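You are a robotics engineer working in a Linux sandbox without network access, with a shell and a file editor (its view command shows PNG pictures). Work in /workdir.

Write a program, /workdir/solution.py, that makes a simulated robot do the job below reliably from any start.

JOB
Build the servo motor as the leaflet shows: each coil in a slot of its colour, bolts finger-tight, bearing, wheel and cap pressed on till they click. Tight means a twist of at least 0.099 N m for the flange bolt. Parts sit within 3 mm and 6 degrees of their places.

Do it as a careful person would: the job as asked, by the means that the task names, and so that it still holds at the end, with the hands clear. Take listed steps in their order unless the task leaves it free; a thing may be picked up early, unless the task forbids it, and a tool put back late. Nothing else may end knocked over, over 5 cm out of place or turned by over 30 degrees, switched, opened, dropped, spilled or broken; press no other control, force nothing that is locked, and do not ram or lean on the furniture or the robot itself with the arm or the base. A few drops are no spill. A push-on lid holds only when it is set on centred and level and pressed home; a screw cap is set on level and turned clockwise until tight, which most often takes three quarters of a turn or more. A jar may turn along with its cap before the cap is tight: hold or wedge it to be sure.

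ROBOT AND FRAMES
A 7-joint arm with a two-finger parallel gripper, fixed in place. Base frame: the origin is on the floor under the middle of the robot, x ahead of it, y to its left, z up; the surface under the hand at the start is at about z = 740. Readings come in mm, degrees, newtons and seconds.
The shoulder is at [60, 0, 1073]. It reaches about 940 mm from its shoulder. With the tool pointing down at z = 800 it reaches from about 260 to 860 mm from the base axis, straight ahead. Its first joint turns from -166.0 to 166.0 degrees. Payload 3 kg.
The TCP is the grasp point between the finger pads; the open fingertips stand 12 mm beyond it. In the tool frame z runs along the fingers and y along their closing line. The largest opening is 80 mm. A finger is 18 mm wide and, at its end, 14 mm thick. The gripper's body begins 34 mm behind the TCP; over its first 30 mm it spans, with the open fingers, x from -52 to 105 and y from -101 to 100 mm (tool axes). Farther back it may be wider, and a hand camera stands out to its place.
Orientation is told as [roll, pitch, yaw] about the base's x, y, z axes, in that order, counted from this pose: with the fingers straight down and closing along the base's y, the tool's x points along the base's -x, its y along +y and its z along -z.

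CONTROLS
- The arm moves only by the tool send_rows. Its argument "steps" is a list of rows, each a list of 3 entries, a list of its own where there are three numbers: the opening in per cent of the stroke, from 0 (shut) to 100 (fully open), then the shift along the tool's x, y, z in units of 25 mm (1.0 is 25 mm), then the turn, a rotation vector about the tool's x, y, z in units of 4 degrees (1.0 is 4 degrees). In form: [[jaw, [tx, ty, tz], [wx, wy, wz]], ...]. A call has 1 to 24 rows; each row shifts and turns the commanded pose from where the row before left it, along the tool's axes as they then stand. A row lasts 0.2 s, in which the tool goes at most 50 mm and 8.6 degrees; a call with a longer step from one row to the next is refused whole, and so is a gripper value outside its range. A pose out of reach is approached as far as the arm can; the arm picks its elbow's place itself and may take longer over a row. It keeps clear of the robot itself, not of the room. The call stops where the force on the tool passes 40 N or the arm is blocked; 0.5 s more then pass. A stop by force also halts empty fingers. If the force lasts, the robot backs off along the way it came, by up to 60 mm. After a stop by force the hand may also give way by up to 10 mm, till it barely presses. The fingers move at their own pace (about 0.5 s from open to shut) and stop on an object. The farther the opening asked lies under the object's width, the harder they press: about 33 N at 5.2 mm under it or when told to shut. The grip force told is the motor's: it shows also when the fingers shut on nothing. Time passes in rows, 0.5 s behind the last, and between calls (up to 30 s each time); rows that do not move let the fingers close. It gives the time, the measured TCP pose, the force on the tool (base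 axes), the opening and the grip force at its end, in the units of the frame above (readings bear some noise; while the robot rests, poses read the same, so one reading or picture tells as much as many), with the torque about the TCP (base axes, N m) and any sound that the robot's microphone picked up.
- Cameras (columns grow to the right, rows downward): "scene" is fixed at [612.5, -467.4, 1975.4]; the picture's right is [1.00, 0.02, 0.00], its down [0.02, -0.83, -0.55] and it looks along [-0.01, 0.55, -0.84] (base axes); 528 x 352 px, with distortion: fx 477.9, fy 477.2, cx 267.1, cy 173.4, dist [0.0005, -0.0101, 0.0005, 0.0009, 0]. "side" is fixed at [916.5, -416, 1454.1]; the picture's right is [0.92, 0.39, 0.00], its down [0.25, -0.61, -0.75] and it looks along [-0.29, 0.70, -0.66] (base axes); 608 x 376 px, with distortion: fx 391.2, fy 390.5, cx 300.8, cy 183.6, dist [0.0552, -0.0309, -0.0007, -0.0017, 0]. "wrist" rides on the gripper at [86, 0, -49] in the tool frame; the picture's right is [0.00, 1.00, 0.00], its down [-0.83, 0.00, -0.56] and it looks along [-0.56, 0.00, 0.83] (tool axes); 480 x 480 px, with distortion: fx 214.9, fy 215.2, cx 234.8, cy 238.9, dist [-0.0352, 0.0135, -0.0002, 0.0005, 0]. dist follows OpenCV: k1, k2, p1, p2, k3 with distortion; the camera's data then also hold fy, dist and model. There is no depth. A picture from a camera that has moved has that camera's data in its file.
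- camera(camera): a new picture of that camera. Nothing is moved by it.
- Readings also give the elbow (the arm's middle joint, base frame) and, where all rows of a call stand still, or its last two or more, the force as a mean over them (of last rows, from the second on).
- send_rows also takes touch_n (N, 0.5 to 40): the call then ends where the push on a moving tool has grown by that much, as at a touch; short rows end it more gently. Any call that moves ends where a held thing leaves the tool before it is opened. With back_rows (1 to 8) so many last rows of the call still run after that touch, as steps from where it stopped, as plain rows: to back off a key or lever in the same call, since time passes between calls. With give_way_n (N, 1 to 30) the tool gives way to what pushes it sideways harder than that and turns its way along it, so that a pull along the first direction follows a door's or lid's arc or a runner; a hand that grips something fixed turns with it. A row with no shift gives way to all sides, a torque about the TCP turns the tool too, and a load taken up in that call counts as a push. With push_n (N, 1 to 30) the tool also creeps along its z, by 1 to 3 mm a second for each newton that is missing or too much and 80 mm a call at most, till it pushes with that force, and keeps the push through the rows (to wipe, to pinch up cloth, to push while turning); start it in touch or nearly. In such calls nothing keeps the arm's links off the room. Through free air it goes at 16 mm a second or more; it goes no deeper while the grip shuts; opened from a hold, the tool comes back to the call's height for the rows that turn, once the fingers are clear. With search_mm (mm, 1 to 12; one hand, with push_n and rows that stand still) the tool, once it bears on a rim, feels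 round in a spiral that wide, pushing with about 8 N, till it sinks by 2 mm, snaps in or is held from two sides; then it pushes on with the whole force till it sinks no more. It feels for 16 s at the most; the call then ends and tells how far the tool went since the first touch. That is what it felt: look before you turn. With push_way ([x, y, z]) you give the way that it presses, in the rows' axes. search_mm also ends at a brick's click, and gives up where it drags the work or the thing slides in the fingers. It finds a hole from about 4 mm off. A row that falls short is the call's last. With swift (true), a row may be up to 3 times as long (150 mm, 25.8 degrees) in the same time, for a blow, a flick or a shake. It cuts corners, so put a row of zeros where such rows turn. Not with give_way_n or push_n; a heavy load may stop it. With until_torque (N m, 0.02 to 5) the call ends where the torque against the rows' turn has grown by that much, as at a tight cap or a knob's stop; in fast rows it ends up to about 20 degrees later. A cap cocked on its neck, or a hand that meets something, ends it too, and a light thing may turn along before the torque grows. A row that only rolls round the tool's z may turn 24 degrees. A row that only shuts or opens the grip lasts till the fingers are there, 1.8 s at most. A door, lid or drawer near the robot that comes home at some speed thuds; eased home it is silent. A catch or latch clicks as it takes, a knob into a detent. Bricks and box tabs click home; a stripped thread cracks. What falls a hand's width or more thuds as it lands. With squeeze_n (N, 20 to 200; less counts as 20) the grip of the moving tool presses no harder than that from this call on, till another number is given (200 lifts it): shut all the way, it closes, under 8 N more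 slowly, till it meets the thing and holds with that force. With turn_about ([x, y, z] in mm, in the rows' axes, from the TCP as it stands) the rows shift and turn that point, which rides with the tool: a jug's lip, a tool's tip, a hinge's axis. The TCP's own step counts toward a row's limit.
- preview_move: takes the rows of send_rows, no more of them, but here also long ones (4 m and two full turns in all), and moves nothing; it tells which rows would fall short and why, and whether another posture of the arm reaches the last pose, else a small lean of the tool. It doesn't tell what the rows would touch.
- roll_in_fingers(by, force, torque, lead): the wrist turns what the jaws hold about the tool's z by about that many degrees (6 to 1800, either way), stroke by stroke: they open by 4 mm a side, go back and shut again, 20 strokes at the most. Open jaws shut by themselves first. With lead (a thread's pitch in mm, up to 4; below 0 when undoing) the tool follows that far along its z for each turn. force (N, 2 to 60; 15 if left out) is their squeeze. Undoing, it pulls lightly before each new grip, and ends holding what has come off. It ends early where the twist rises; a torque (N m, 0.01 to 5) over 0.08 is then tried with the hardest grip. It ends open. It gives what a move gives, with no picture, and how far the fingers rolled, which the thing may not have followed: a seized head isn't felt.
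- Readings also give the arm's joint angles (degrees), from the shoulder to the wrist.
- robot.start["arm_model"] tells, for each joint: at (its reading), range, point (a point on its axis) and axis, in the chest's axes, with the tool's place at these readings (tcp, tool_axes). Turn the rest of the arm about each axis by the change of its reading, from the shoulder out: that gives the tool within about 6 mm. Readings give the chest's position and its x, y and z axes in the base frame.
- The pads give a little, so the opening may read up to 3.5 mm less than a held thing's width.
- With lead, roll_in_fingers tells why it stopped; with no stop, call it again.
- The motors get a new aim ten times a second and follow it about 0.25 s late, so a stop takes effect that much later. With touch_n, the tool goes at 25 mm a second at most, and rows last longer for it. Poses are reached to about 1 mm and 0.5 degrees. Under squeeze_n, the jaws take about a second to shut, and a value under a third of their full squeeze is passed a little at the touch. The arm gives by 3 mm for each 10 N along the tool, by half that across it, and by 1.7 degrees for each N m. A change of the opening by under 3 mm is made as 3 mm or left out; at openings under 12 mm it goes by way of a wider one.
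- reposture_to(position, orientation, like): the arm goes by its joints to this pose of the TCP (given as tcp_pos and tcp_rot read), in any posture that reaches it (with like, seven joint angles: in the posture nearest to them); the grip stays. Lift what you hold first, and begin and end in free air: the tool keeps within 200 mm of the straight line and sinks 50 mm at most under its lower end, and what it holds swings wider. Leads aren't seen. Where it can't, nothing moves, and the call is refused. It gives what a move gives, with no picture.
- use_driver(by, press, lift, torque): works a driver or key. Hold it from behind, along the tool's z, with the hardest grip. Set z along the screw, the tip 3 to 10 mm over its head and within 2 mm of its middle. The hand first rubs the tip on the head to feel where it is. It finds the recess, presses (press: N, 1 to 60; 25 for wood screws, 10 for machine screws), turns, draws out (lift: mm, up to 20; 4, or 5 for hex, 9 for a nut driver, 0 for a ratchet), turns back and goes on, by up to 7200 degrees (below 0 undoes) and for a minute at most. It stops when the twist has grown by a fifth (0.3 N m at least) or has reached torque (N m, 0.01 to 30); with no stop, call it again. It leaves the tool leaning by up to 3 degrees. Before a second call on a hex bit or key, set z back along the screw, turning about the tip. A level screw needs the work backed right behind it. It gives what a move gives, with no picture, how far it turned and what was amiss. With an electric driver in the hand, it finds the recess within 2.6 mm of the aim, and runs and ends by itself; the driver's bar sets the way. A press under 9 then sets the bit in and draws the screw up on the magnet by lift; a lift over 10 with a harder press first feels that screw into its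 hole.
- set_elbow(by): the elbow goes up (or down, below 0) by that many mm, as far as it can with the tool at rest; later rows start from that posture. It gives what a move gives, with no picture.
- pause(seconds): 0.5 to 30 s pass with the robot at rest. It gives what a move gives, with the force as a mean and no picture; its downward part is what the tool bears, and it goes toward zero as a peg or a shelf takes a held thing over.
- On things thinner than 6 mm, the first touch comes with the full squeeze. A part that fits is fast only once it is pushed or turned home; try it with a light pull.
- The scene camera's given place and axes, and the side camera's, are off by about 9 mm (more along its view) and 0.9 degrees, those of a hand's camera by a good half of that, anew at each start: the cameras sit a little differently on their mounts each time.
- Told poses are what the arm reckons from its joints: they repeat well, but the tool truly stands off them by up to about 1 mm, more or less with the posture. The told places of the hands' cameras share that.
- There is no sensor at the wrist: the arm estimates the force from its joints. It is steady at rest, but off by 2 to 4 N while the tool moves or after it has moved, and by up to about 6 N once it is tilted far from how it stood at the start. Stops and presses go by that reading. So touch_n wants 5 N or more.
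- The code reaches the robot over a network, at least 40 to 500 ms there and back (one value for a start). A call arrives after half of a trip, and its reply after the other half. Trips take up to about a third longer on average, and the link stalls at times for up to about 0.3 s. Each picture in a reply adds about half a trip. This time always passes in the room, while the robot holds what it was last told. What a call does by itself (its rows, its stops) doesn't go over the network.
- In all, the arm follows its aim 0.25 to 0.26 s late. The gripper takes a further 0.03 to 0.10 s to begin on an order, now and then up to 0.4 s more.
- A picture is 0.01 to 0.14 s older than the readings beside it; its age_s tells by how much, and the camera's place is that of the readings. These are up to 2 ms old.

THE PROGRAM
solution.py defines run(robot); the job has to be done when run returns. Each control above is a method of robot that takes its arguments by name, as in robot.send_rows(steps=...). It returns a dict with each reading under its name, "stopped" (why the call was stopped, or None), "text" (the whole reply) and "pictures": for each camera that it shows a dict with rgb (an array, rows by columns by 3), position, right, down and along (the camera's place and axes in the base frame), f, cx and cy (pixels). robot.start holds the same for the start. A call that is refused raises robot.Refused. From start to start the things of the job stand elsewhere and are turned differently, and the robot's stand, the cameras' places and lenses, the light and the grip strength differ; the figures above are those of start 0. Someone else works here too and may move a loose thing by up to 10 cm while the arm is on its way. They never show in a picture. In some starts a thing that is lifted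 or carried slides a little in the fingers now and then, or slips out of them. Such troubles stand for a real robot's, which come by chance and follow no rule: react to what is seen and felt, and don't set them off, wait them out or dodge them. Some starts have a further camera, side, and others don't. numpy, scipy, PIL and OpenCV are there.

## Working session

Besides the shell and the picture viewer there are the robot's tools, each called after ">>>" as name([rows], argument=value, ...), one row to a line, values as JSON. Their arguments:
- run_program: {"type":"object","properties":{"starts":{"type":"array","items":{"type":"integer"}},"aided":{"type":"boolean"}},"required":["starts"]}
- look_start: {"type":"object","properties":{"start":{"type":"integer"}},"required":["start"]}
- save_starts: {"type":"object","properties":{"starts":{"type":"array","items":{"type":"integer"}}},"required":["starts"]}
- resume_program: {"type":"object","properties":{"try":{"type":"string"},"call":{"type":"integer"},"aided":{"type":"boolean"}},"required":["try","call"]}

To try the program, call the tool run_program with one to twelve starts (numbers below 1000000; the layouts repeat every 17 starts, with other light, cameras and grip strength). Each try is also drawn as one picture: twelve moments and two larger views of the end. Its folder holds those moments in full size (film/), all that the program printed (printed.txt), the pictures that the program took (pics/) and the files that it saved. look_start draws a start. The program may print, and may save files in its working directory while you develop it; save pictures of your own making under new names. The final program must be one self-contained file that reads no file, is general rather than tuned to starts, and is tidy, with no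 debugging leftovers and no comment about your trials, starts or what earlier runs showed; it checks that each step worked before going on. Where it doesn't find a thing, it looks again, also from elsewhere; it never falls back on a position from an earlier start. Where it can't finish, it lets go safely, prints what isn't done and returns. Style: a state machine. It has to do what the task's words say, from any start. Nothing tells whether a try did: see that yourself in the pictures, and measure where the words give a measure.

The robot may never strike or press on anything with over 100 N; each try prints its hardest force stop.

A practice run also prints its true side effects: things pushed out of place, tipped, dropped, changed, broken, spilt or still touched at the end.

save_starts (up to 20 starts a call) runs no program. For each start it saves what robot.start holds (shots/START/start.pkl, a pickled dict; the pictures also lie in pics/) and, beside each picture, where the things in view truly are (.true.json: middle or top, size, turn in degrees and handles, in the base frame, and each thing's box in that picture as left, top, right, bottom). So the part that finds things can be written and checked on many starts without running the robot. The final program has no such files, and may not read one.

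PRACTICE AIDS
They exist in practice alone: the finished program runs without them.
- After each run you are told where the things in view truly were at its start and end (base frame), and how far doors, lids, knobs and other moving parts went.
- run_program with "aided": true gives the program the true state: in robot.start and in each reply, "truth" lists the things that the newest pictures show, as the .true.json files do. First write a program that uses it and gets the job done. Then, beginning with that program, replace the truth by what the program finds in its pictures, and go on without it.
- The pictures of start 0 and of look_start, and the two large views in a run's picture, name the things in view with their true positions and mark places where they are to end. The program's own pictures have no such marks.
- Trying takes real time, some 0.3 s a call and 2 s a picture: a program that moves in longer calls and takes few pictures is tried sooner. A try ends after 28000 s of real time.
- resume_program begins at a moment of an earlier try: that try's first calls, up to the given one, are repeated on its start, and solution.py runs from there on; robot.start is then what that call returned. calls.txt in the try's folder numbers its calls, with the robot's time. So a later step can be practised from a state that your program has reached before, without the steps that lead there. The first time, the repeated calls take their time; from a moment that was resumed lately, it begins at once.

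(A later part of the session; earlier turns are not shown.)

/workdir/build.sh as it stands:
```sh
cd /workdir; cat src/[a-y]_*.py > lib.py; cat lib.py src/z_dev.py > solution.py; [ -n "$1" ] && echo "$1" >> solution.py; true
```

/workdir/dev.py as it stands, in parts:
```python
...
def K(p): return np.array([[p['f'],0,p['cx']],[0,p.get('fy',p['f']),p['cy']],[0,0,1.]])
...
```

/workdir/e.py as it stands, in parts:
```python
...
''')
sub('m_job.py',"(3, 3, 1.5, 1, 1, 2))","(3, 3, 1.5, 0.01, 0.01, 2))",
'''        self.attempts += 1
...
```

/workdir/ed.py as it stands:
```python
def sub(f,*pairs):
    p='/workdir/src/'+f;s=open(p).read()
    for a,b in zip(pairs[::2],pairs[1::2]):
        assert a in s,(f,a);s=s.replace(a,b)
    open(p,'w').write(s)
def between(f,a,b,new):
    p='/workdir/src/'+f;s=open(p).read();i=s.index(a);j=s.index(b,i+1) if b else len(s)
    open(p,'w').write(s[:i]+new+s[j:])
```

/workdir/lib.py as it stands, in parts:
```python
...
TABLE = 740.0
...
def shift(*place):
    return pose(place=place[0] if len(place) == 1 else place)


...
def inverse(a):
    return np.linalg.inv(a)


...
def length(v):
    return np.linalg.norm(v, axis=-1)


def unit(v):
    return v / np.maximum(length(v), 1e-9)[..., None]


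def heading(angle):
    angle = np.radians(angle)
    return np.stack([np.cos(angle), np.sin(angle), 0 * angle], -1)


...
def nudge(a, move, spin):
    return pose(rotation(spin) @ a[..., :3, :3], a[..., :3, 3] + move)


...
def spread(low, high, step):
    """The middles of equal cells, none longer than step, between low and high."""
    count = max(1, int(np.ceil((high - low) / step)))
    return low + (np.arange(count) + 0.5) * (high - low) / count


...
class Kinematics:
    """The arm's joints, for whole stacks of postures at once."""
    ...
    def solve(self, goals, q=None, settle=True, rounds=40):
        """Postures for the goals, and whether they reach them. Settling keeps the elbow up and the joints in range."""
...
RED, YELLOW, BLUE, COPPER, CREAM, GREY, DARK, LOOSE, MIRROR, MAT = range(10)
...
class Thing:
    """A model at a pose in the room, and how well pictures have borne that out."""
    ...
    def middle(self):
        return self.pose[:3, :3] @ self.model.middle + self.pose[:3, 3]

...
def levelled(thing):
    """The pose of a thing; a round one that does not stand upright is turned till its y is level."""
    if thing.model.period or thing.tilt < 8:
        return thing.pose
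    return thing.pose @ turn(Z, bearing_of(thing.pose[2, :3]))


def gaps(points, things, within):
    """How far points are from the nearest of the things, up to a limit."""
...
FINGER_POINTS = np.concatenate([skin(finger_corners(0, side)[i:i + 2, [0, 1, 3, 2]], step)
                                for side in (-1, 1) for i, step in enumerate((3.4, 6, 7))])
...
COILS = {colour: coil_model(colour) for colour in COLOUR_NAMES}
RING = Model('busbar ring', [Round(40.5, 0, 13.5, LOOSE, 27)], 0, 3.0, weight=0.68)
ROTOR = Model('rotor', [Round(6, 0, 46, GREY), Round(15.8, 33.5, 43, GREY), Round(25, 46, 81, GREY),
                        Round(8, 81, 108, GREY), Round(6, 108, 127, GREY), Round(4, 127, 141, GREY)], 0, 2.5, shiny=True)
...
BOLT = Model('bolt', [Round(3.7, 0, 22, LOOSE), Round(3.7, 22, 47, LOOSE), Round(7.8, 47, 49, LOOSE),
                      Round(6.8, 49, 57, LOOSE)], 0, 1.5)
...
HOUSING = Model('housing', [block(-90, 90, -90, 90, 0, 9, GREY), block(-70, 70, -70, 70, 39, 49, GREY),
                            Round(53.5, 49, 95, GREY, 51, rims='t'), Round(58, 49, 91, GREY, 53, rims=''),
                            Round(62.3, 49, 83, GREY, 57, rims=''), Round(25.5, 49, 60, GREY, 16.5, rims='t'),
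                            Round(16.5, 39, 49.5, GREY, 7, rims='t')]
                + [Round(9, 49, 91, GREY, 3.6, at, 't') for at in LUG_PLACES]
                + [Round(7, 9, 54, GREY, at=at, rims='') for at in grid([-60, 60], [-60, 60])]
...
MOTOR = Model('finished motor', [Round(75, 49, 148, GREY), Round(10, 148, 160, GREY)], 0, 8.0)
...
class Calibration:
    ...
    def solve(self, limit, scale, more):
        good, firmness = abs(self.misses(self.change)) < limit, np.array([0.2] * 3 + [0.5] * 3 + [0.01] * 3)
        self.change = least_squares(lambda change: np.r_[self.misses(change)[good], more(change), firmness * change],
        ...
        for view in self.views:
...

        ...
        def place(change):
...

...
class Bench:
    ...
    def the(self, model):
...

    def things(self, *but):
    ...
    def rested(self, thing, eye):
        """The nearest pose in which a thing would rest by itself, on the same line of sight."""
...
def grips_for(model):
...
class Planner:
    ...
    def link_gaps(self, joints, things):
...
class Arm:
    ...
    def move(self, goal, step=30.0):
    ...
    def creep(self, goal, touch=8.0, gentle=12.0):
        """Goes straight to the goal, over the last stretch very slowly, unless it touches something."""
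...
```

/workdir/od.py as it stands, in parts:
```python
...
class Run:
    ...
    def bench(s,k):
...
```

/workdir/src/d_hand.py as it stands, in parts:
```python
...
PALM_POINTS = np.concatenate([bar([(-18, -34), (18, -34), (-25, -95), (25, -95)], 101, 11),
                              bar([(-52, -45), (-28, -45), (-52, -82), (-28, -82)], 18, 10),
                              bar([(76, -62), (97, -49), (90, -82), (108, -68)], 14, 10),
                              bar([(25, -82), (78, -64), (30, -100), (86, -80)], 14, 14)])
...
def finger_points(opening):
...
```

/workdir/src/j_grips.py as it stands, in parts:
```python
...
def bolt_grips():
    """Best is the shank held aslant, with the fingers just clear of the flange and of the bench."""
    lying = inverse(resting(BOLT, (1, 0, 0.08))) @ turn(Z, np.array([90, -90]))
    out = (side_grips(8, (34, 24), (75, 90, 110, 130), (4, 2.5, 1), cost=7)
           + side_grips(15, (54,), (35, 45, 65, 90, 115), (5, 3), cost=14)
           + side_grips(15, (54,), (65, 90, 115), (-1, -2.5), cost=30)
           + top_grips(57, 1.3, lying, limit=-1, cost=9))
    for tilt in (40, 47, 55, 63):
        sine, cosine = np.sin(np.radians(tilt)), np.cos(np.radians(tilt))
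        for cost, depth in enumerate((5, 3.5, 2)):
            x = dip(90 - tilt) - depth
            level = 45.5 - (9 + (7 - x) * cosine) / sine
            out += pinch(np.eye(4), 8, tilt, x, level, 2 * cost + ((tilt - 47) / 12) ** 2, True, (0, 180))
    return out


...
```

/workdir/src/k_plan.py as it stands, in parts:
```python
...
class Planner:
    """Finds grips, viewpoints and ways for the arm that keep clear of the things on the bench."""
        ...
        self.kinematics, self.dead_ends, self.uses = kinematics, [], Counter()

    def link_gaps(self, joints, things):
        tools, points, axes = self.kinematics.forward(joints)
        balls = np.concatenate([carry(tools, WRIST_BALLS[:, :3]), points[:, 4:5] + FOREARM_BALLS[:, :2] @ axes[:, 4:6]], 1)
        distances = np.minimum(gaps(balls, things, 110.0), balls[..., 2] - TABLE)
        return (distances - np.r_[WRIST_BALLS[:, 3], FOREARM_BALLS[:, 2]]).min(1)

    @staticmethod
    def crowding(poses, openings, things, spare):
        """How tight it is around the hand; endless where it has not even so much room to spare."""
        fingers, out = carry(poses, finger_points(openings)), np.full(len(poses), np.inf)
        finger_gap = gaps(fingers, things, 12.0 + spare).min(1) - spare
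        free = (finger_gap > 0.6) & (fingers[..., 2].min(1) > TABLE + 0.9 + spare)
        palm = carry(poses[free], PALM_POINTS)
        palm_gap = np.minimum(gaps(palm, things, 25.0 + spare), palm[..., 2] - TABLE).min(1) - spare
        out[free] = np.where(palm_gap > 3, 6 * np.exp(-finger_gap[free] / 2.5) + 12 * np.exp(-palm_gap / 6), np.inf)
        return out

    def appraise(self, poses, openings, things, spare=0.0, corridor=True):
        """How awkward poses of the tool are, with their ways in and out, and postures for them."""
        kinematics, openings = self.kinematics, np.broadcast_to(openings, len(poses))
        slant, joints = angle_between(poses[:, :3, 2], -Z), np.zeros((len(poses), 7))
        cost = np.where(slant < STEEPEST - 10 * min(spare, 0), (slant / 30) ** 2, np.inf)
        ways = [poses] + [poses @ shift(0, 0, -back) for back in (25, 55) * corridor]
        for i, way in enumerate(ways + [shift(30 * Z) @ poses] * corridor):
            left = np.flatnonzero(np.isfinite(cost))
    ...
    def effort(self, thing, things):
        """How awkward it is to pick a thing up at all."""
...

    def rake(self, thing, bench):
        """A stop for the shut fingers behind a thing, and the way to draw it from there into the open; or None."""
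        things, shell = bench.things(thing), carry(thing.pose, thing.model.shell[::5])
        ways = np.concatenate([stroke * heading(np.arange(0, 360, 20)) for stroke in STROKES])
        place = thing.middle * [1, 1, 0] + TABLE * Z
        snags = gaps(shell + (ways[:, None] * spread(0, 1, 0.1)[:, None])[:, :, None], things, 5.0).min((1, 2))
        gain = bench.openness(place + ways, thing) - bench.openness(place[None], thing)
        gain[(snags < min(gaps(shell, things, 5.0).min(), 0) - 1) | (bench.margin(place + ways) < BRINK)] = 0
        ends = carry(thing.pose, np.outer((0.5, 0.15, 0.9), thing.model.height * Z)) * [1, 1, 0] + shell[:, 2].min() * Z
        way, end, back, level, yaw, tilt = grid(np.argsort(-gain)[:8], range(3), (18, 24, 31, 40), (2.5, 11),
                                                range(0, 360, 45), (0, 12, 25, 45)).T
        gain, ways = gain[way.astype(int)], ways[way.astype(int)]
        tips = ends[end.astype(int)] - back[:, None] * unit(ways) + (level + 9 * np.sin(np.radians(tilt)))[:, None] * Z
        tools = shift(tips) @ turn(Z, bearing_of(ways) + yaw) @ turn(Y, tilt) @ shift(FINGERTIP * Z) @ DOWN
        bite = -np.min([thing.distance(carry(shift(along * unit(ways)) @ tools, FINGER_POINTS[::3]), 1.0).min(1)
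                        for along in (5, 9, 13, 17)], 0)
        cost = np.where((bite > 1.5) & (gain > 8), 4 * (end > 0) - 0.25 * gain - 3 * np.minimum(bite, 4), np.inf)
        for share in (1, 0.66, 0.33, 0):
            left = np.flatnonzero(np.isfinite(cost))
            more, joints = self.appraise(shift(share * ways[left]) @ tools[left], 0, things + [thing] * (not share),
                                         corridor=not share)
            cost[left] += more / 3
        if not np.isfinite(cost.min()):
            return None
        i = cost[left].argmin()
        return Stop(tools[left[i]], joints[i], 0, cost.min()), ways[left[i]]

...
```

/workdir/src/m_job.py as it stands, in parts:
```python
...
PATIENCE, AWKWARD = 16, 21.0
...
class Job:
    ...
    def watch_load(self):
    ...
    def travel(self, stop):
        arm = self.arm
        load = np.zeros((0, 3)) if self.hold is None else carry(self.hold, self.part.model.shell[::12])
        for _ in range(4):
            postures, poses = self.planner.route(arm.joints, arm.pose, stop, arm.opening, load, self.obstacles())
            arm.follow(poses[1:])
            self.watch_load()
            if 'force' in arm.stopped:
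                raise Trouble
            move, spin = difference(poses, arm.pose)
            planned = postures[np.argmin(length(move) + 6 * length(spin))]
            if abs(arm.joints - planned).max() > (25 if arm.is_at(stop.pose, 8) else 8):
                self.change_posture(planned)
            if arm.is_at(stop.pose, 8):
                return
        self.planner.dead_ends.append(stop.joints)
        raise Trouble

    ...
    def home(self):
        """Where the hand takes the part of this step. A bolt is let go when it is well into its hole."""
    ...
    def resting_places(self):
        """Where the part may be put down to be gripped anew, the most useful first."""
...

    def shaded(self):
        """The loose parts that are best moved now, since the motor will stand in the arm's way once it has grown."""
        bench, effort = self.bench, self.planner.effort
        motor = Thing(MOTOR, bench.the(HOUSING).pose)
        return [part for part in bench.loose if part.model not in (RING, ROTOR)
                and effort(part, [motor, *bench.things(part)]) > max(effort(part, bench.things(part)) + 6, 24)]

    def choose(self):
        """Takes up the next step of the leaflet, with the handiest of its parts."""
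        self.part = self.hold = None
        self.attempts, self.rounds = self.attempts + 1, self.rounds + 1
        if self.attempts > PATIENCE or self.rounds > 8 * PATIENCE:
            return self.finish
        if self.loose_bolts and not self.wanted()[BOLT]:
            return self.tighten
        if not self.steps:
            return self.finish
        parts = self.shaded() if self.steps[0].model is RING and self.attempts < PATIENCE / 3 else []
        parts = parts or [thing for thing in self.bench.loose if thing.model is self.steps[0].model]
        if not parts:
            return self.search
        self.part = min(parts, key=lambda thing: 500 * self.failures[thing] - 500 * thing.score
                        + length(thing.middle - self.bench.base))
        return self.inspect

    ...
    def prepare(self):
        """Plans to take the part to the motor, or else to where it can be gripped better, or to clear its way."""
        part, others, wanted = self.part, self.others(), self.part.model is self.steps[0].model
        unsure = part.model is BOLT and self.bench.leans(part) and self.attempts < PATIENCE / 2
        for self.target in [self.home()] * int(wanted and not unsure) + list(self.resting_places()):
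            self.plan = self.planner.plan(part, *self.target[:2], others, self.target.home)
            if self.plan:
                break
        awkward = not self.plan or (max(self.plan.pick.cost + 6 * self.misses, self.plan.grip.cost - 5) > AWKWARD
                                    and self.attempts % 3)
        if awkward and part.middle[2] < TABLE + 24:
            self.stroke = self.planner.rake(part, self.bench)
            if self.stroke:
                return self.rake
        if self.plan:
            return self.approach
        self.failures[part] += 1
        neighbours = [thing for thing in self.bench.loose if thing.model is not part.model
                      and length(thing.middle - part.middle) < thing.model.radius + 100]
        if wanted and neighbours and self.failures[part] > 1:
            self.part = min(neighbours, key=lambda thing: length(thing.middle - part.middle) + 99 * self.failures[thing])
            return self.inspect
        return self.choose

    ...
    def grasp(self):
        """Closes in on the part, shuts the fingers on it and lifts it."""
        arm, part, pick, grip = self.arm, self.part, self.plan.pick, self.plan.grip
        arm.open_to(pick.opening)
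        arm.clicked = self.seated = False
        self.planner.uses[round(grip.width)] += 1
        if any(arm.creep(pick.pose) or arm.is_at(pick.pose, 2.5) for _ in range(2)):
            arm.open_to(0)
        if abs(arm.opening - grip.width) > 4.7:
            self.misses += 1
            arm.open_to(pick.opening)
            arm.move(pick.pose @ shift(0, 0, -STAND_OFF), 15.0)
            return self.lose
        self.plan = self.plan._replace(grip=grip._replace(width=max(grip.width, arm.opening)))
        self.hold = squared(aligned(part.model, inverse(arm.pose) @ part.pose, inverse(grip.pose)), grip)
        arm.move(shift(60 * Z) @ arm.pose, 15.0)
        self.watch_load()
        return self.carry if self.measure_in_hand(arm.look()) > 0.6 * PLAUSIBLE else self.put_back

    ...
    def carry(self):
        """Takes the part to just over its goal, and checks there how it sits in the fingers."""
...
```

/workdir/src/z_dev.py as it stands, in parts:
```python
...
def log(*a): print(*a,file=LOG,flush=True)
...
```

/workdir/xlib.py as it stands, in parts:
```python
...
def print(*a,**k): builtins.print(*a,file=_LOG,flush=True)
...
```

```bash
cd /workdir; cat > q.py <<'EOF'
from ed import *
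sub('j_grips.py','(35, 45, 65, 90, 115), (5, 3), cost=14)','(35, 45, 65, 90, 115), (5, 3, 1), cost=14)')
sub('k_plan.py','''    def rake(self''','''    @staticmethod
    def way_out(tool, opening, thing, things):
        """How to draw a held thing sideways before it is lifted, so that it does not catch under anything."""
        ways = np.r_[np.zeros((1, 3)), 30 * heading(np.arange(0, 360, 20))]
        points = np.r_[carry(thing.pose, thing.model.shell[::4]), carry(tool, finger_points(opening)[::3]),
                       carry(tool, PALM_POINTS)]
        rises = spread(4, 60, 7)[:, None] * Z
        room = gaps(points + (ways[:, None] + rises)[:, :, None], things, 8.0).min((1, 2))
        return ways[room.argmax() if room[0] < min(-1, room.max() - 2) else 0]

    def rake(self''')
sub('m_job.py','''        for self.target in [self.home()] * int(wanted and not unsure) + list(self.resting_places()):
            self.plan = self.planner.plan(part, *self.target[:2], others, self.target.home)
            if self.plan:
                break
''','''        self.plan = None
        for target in [self.home()] * int(wanted and not unsure) + list(self.resting_places()):
            plan = self.planner.plan(part, *target[:2], others, target.home)
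            if plan and (not self.plan or plan.cost - plan.place.cost + 8 < self.plan.cost - self.plan.place.cost):
                self.plan, self.target = plan, target
            if plan and (not target.home or plan.pick.cost < 0.7 * AWKWARD):
                break
''','''        arm.move(shift(60 * Z) @ arm.pose, 15.0)
        self.watch_load()
        return self.carry if''','''        self.watch_load()
        aside = self.planner.way_out(arm.pose, arm.opening, part, self.others())
        if aside.any():
            arm.creep(shift(aside + 4 * Z) @ arm.pose)
        arm.move(shift(60 * Z) @ arm.pose, 15.0)
        self.watch_load()
        return self.carry if''')
between('m_job.py','    def shaded(self)','    def choose(self)','''    def is_shaded(self, part):
        """Whether a part is best moved now, since the motor will stand in the arm's way once it has grown."""
        others, motor = self.bench.things(part), Thing(MOTOR, self.bench.the(HOUSING).pose)
        part = Thing(part.model, self.bench.rested(part, part.middle + Z))
        later = self.planner.effort(part, [motor, *others])
        return part.model not in (RING, ROTOR) and later > AWKWARD and later > self.planner.effort(part, others) + 6

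''')
sub('m_job.py','''        parts = self.shaded() if self.steps[0].model is RING and self.attempts < PATIENCE / 3 else []
        parts = parts or [thing for thing in self.bench.loose if thing.model is self.steps[0].model]
''','''        model, loose = self.steps[0].model, self.bench.loose
        parts = [thing for thing in loose if model is RING and self.attempts < PATIENCE / 3 and self.is_shaded(thing)]
        parts = parts or [thing for thing in loose if thing.model is model]
''')
EOF
python3 q.py; sh build.sh
cat > q.py <<'EOF'
from od import *
import glob
seen=set()
for f in sorted(glob.glob('runs/01[247]_*/log.pkl'))[::-1]:
    n=f.split('/')[1];s=int(n.split('start')[1])%17
    if s in seen: continue
    R=Run(n);ks=[k for k,S in enumerate(R.S) if S['steps']==10]
    if not ks: continue
    seen.add(s);B=R.bench(ks[0]);P=Planner(Kinematics(R.start));m=Thing(MOTOR,B.the(HOUSING).pose);t0=time.time()
    def r(p): return Thing(p.model,B.rested(p,p.middle+Z))
    print(s,n,*[f"{p.model.name[:5]}{P.effort(r(p),B.things(p)):.0f}/{P.effort(r(p),[m,*B.things(p)]):.0f}" for p in B.loose if p.model is BOLT],round(time.time()-t0),flush=True)
EOF
(timeout 550 python3 q.py > /tmp/a.txt 2>&1 & timeout 550 python3 pl2.py bolt 014_start76 017_start91 012_start13 012_start16 > /tmp/b.txt 2>&1; wait); cat /tmp/a.txt /tmp/b.txt
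```

```text
10 017_start95 bolt21/23 bolt11/11 bolt31/33 bolt15/17 29
9 017_start94 bolt18/18 bolt11/17 bolt9/9 bolt11/15 31
6 017_start91 bolt5/5 bolt9/9 bolt12/12 bolt16/35 29
3 017_start88 bolt8/8 bolt7/7 bolt8/8 bolt25/25 26
2 017_start87 bolt2/2 bolt11/11 bolt3/3 bolt24/29 20
1 017_start86 bolt28/31 bolt8/8 bolt9/12 bolt19/24 25
0 017_start85 bolt9/10 bolt2/2 bolt20/20 bolt8/8 16
16 017_start101 bolt6/6 bolt33/inf bolt7/7 bolt5/5 22
8 014_start76 bolt4/4 bolt6/6 bolt21/24 bolt5/5 18
5 014_start73 bolt11/11 bolt9/10 bolt6/7 bolt4/4 23
4 014_start72 bolt14/25 bolt2/2 bolt33/37 bolt19/26 30
15 012_start15 bolt12/13 bolt8/9 bolt3/3 bolt5/8 23
14 012_start14 bolt2/2 bolt7/7 bolt2/3 bolt11/11 14
13 012_start13 bolt15/16 bolt8/9 bolt8/8 bolt18/22 19
014_start76 174 bolt [181. 270. 746.] approach home=True w8 g0 pick5 j3=-0 place5 j3=0 11s
014_start76 184 bolt [404. 210. 746.] approach home=False w8 g11 pick10 j3=6 place1 j3=-0 4s
014_start76 192 bolt [461.  19. 746.] approach home=True w8 g2 pick6 j3=-0 place6 j3=0 9s
014_start76 202 bolt [644.  56. 746.] approach home=True w8 g2 pick2 j3=-4 place7 j3=-0 9s
014_start76 212 bolt [510. 403. 753.] choose None 17s
014_start76 215 bolt [510. 403. 752.] approach home=False w15 g32 pick20 j3=0 place1 j3=-0 16s
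014_start76 223 bolt [641.  57. 746.] approach home=True w8 g2 pick2 j3=-5 place7 j3=-0 3s
017_start91 226 bolt [333. 270. 746.] approach home=False w8 g7 pick2 j3=5 place1 j3=0 10s
017_start91 236 bolt [  4. 511. 746.] approach home=True w8 g0 pick5 j3=9 place5 j3=0 13s
017_start91 246 bolt [485. 497. 746.] approach home=False w57 g9 pick2 j3=0 place1 j3=-1 6s
017_start91 255 bolt [422. 571. 746.] approach home=False w57 g11 pick7 j3=0 place1 j3=0 4s
017_start91 263 bolt [546. 210. 746.] approach home=True w8 g2 pick2 j3=2 place6 j3=0 2s
017_start91 272 bolt [538. 182. 746.] approach home=True w8 g2 pick2 j3=2 place6 j3=0 2s
017_start91 282 bolt [617. 466. 746.] approach home=False w8 g7 pick7 j3=0 place1 j3=0 1s
017_start91 290 bolt [532. 233. 746.] approach home=True w8 g2 pick2 j3=2 place10 j3=0 3s
017_start91 299 bolt [469. 310. 746.] approach home=True w8 g4 pick9 j3=-0 place10 j3=0 1s
012_start13 127 bolt [244. 301. 746.] approach home=True w8 g0 pick7 j3=0 place5 j3=0 22s
012_start13 136 bolt [453. 229. 746.] approach home=False w8 g7 pick8 j3=1 place1 j3=0 4s
012_start13 144 bolt [515. 136. 746.] approach home=True w8 g0 pick5 j3=0 place5 j3=0 16s
012_start13 153 bolt [641. 393. 746.] approach home=False w8 g7 pick1 j3=-0 place1 j3=-0 5s
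012_start13 161 bolt [547. 452. 746.] approach home=True w8 g4 pick12 j3=-0 place7 j3=0 3s
012_start13 171 bolt [ 19. 646. 747.] approach home=False w8 g2 pick1 j3=-1 place1 j3=-3 2s
012_start13 184 bolt [740.  25. 746.] approach home=True w8 g2 pick2 j3=0 place7 j3=-0 2s
012_start16 198 bolt [302. 234. 746.] approach home=False w8 g2 pick4 j3=0 place1 j3=1 2s
012_start16 244 bolt [ 91. 463. 746.] approach home=True w8 g2 pick3 j3=1 place6 j3=0 7s
012_start16 253 bolt [597.  72. 746.] approach home=True w8 g0 pick3 j3=0 place5 j3=0 18s
012_start16 262 bolt [507. 430. 746.] rake home=False w57 g9 pick22 j3=0 place2 j3=-7 5s
012_start16 268 bolt [486. 421. 746.] choose None 7s
012_start16 271 bolt [507. 543. 746.] approach home=True w8 g0 pick4 j3=0 place6 j3=0 9s
012_start16 280 bolt [486. 421. 746.] choose None 7s
012_start16 283 bolt [486. 422. 746.] choose None 7s
012_start16 286 bolt [488. 418. 751.] approach home=False w8 g2 pick23 j3=0 place4 j3=0 10s
012_start16 291 bolt [486. 421. 746.] choose None 8s
012_start16 294 bolt [486. 420. 746.] choose None 8s
012_start16 297 bolt [486. 421. 746.] choose None 8s
012_start16 300 bolt [486. 421. 746.] choose None 7s
012_start16 303 bolt [485. 422. 746.] choose None 10s
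012_start16 306 bolt [486. 422. 746.] choose None 7s
```

```bash
cd /workdir; cat > why.py <<'EOF'
from od import *
def why(P,tool,op,O):
    out=[];K=P.kinematics
    for w in [tool,tool@shift(0,0,-25),tool@shift(0,0,-55),shift(30*Z)@tool]:
        f=carry(w,finger_points(op));p=carry(w,PALM_POINTS)
        out.append(f'{gaps(f,O,12.).min():.1f},{f[:,2].min()-TABLE:.1f},{gaps(p,O,25.).min():.0f}')
    q,ok=K.solve(tool[None]);r=[int(K.solve(w[None],q,settle=False,rounds=8)[1][0]) for w in (tool@shift(0,0,-75),shift(60*Z)@tool)]
    return *out,int(ok[0]),r,q[0].round(),P.link_gaps(q,O).round()
EOF
cat > q.py <<'EOF'
from why import *
R=Run('012_start16');P=Planner(Kinematics(R.start));k=268
B=R.bench(k);t=R.part(k,B);O=B.things(t);H=B.the(HOUSING).pose;print(inverse(H)@t.pose)
print([(x.model.name,x.middle.round()) for x in O if length(x.middle-t.middle)<220 and 'coil' not in x.model.name])
for g in grips_for(BOLT):
    if g.width==57:
        tool=levelled(t)@g.pose
        if tool[:3,2]@unit((H[:3,3]-t.middle)*[1,1,0])>0.1: print(k,tool[:3,2],tool[:3,0],*why(P,tool,63,O))
R=Run('014_start76');P=Planner(Kinematics(R.start));k=215
B=R.bench(k);t=R.part(k,B);O=B.things(t);H=B.the(HOUSING).pose
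for g in grips_for(BOLT):
    if g.width==15 and g.cost in(16,18):
      for tw in (-45,-30,30,45):
        tool=nudge(levelled(t)@g.pose,0,tw*Z);w=15/np.cos(np.radians(tw))+18*np.tan(np.radians(abs(tw)))+6
        y=why(P,tool,w,O)
        if float(y[0].split(',')[2])>0: print(g.cost,tw,tool[:3,2],tool[:3,0],*y)
EOF
timeout 300 python3 q.py
```

```text
[[ -0.08  -0.12   0.99  13.31]
 [  0.01  -0.99  -0.12 -92.99]
 [  1.    -0.     0.08   4.06]
 [  0.     0.     0.     1.  ]]
[('housing', array([389., 460., 788.])), ('rotor stand', array([562., 393., 760.])), ('rack post', array([293., 330., 759.])), ('rack post', array([327., 296., 759.])), ('busbar ring', array([389., 460., 855.])), ('rotor', array([388., 459., 827.])), ('rear housing', array([389., 460., 858.])), ('bolt', array([323., 460., 860.])), ('bolt', array([454., 460., 860.])), ('bearing', array([380., 237., 745.])), ('wheel', array([611., 279., 744.])), ('bolt', array([507., 542., 746.]))]
268 [-0.11  0.14 -0.98] [-0.61  0.77  0.17] -4.5,1.3,-15 12.0,25.9,-17 12.0,55.5,-1 10.0,31.3,-18 1 [1, 1] [ 44.  39.   0. 114.  21.  28.  77.] [-2.]
268 [-0.21  0.27 -0.94] [-0.58  0.74  0.34] -3.6,1.3,-15 12.0,24.8,-10 12.0,53.0,-1 8.4,31.3,-4 1 [1, 1] [ 42.  40.   0. 112.  38.  33.  61.] [14.]
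268 [-0.31  0.39 -0.87] [-0.53  0.68  0.5 ] -3.2,1.3,-7 12.0,23.0,-2 12.0,49.0,12 7.2,31.3,0 1 [1, 1] [ 40.  41.   0. 110.  50.  40.  49.] [31.]
268 [-0.4   0.51 -0.77] [-0.47  0.6   0.64] -3.8,1.3,-1 8.6,20.5,4 9.1,43.5,21 6.4,31.3,2 1 [1, 1] [ 36.  43.   0. 107.  58.  49.  41.] [28.]
268 [-0.47  0.6  -0.64] [-0.4   0.51  0.77] -3.6,1.3,-4 1.4,17.4,1 3.0,36.7,17 6.0,31.3,2 1 [1, 1] [ 33.  45.   0. 105.  64.  58.  36.] [11.]
268 [-0.11  0.14 -0.98] [ 0.61 -0.77 -0.17] -4.5,1.3,-2 12.0,25.9,0 12.0,55.5,5 10.0,31.3,-3 1 [1, 1] [  44.   39.    0.  114.   21.   28. -103.] [-2.]
268 [-0.21  0.27 -0.94] [ 0.58 -0.74 -0.34] -3.6,1.3,5 12.0,24.8,13 12.0,53.0,22 8.4,31.3,5 1 [1, 1] [  42.   40.    0.  112.   38.   33. -119.] [14.]
268 [-0.31  0.39 -0.87] [ 0.53 -0.68 -0.5 ] -3.2,1.3,7 12.0,23.0,19 12.0,49.0,25 7.2,31.3,15 1 [1, 1] [  40.   41.    0.  110.   50.   40. -131.] [36.]
268 [-0.4   0.51 -0.77] [ 0.47 -0.6  -0.64] -3.8,1.3,1 8.6,20.5,10 9.1,43.5,25 6.4,31.3,16 1 [1, 1] [  36.   43.    0.  107.   58.   49. -139.] [28.]
268 [-0.47  0.6  -0.64] [ 0.4  -0.51 -0.77] -3.6,1.3,-4 1.4,17.4,1 3.0,36.7,12 6.0,31.3,-0 1 [1, 1] [  33.   45.    0.  105.   64.   58. -144.] [11.]
16 30 [-0.56 -0.31 -0.77] [-0.67 -0.38  0.64] 4.0,2.2,1 12.0,21.5,-0 12.0,44.5,-4 12.0,32.2,16 1 [0, 1] [38. 67.  0. 57.  6. 95.  7.] [-23.]
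16 45 [-0.46 -0.45 -0.77] [-0.55 -0.54  0.64] 9.2,2.2,1 12.0,21.5,-0 12.0,44.5,-4 12.0,32.2,16 1 [0, 1] [41. 68. -0. 56. -2. 96. -3.] [-23.]
18 30 [-0.56 -0.31 -0.77] [-0.67 -0.38  0.64] 4.7,4.2,2 12.0,23.4,-0 12.0,46.5,-4 12.0,34.2,17 1 [0, 1] [38. 67.  0. 57.  6. 95.  7.] [-22.]
18 45 [-0.46 -0.45 -0.77] [-0.55 -0.54  0.64] 9.5,4.2,2 12.0,23.4,-0 12.0,46.5,-4 12.0,34.2,17 1 [0, 1] [41. 67. -0. 56. -2. 96. -3.] [-23.]
```

```bash
cd /workdir; cat cp.py; grep -n "def gaps" -A16 src/c_solids.py; grep -n "class Model" -A40 src/c_solids.py | head -70; python3 -c "
from lib import *
print(len(FINGER_POINTS),len(PALM_POINTS),len(BOLT.shell),len(COILS[RED].shell),BOLT.radius,COILS[RED].radius)"
```

```text
"planner test: coils dropped at random"
from od import *
class R:
    def __init__(s,st): s.start=st
rng=np.random.default_rng(int(sys.argv[1]))
for s in map(int,sys.argv[1:]):
    V,M,P,T,st=survey(s);J=Job(R(st));B=J.bench;B.trace_outline(V)
    for t in world(s): (B.fixed if t.model in (HOUSING,LEAFLET,TRAY,RACK,POST,STAND) else B.loose).append(t)
    H=B.the(HOUSING);H.pose=shift(*H.pose[:2,3],TABLE)@turn(Z,bearing_of(H.pose[:3,0]))
    J.slots=read_slots(H,[v for v in V if v.tag=='motor'],B.things(H))
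    cs=[t for t in B.loose if 'coil' in t.model.name];m=COILS[RED]
    for n in range(8):
        up=[(-1,0,0),(.33,1,0),(-1,0,0),(1,0,0),(-1,0,0),(.33,-1,0)][n%6]
        while True:
            c=cs[rng.integers(9)].middle;c=c+rng.random()*.7*(H.middle-c)+rng.normal(size=3)*40;c[2]=TABLE;c=B.ground(c[None],B.supports(*B.loose))[0]
            pt=Thing(m,shift(c)@turn(Z,rng.random()*360)@resting(m,up),.5)
            if c[2]<TABLE+5 and gaps(carry(pt.pose,m.shell+0)+Z,B.things(),9.).min()>0.3 and B.margin(c[None])[0]>30: break
        B.loose.append(pt);J.part=pt;o=f'{s} {c[:2].round()} r{length(c-B.base):.0f} room{B.openness(c[None],pt)[0]:.0f} {up}:';t0=time.time()
        for J.attempts in range(1,8):
            J.part=pt;J.plan=None;r=J.prepare();p=J.plan
            if r==J.rake: o+=f' rake{length(J.stroke[1]):.0f}';pt.pose=shift(J.stroke[1]*.8)@pt.pose;continue
            if r!=J.approach: o+=' FAIL '+r.__name__+(' '+J.part.model.name if J.part is not pt else '');
            if r==J.inspect: B.loose.remove(J.part);gone=J.part;J.part=pt;B.loose.append(Thing(gone.model,shift(B.free_spots(gone)[0]*[1,1,0]-gone.middle*[1,1,0])@gone.pose,.5))
            if r!=J.approach: continue
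            if J.target.home: o+=' home';break
            o+=f' w{p.grip.width}/{p.pick.cost:.0f}->{p.goal[2,:3].round(1)}'.replace(' 0. ',' 0').replace('  ',' ');pt.pose=p.goal;pt.pose=B.rested(pt,pt.middle+Z)
        print(o,f'{time.time()-t0:.0f}s',flush=True);B.loose.remove(pt)
213:def gaps(points, things, within):
214-    """How far points are from the nearest of the things, up to a limit."""
215-    out = np.full(points.shape[:-1], within)
216-    if points.size:
217-        low, high = points.reshape(-1, 3).min(0), points.reshape(-1, 3).max(0)
218-        for thing in things:
219-            if length(np.clip(thing.middle, low, high) - thing.middle) < thing.model.radius + within:
220-                out = np.minimum(out, thing.distance(points, within))
221-    return out
125:class Model:
126-    """The shape and the colours of one kind of thing, upright on its foot. It looks the same turned by 'period'.
127-
128-    A plain shape matches pictures more easily than others, so its matches have less weight.
129-    """
130-
131-    def __init__(self, name, pieces, period, step, shiny=False, weight=1.0):
132-        self.name, self.pieces, self.period, self.step, self.weight = name, pieces, period, step, weight
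133-        points, normals, colours = joined((p, n, np.full(len(p), piece.colour))
134-                                          for piece in pieces for p, n in piece.faces(1.6 * step))
135-        colours[shiny & (normals[:, 2] == 0)] = MIRROR
136-        bare = self.distance(points + 0.3 * normals) > 0.1
137-        self.points, self.normals, self.colours = points[bare], normals[bare], colours[bare]
138-        edges = joined(edge for piece in pieces for edge in piece.edges(step))
139-        bare = self.distance(edges[0] + 0.3 * edges[2]) > 0.1
140-        self.edges = [column[bare] for column in edges]
141-        self.shell = np.concatenate([self.points, self.edges[0]])
142-        self.middle = (self.shell.min(0) + self.shell.max(0)) / 2
143-        self.radius = length(self.shell - self.middle).max()
144-        self.height = self.shell[:, 2].max()
145-
146-    def distance(self, p):
147-        out = self.pieces[0].distance(p)
148-        for piece in self.pieces[1:]:
149-            out = np.minimum(out, piece.distance(p))
150-        return out
151-
152-    def cast(self, eye, rays):
153-        return np.min([piece.cast(eye, rays) for piece in self.pieces], 0)
154-
155-    def contours(self, eye):
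156-        """Points of all edges and outlines, their directions, and the way out of the solid at each."""
157-        return joined([self.edges] + [edge for piece in self.pieces for edge in piece.outline(eye, self.step)])
158-
159-
160-class Thing:
161-    """A model at a pose in the room, and how well pictures have borne that out."""
162-
163-    def __init__(self, model, at, score=0.0):
164-        self.model, self.pose, self.score = model, at, score
165-
660 668 582 1297 29.304079463488286 35.43328678657965
```

```bash
cd /workdir && ls && wc -l src/*.py && cat build.sh
```

```text
a.py
ba.py
ba2.py
build.sh
callno.py
cp.py
dev.py
e.py
e1.py
e2.py
e3.py
e4.py
e5.py
e6.py
e7.py
e8.py
ed.py
exp.py
fake.py
grips.py
lg.sh
lib.py
log.txt
lv.sh
meas.py
od.py
par.sh
pics
pl.py
pl2.py
q.py
runs
shots
slips.py
sm.sh
solution.py
src
st0.py
start0
t.py
t2.py
v
why.py
xlib.py
   109 src/a_base.py
    65 src/b_kin.py
   221 src/c_solids.py
    53 src/d_hand.py
    45 src/d_models.py
   101 src/e_view.py
    74 src/f_calib.py
   135 src/g_fit.py
   127 src/h_search.py
   232 src/i_world.py
    81 src/j_grips.py
   207 src/k_plan.py
    84 src/l_arm.py
   586 src/m_job.py
   101 src/z_dev.py
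  2221 total
cd /workdir; cat src/[a-y]_*.py > lib.py; cat lib.py src/z_dev.py > solution.py; [ -n "$1" ] && echo "$1" >> solution.py; true
```

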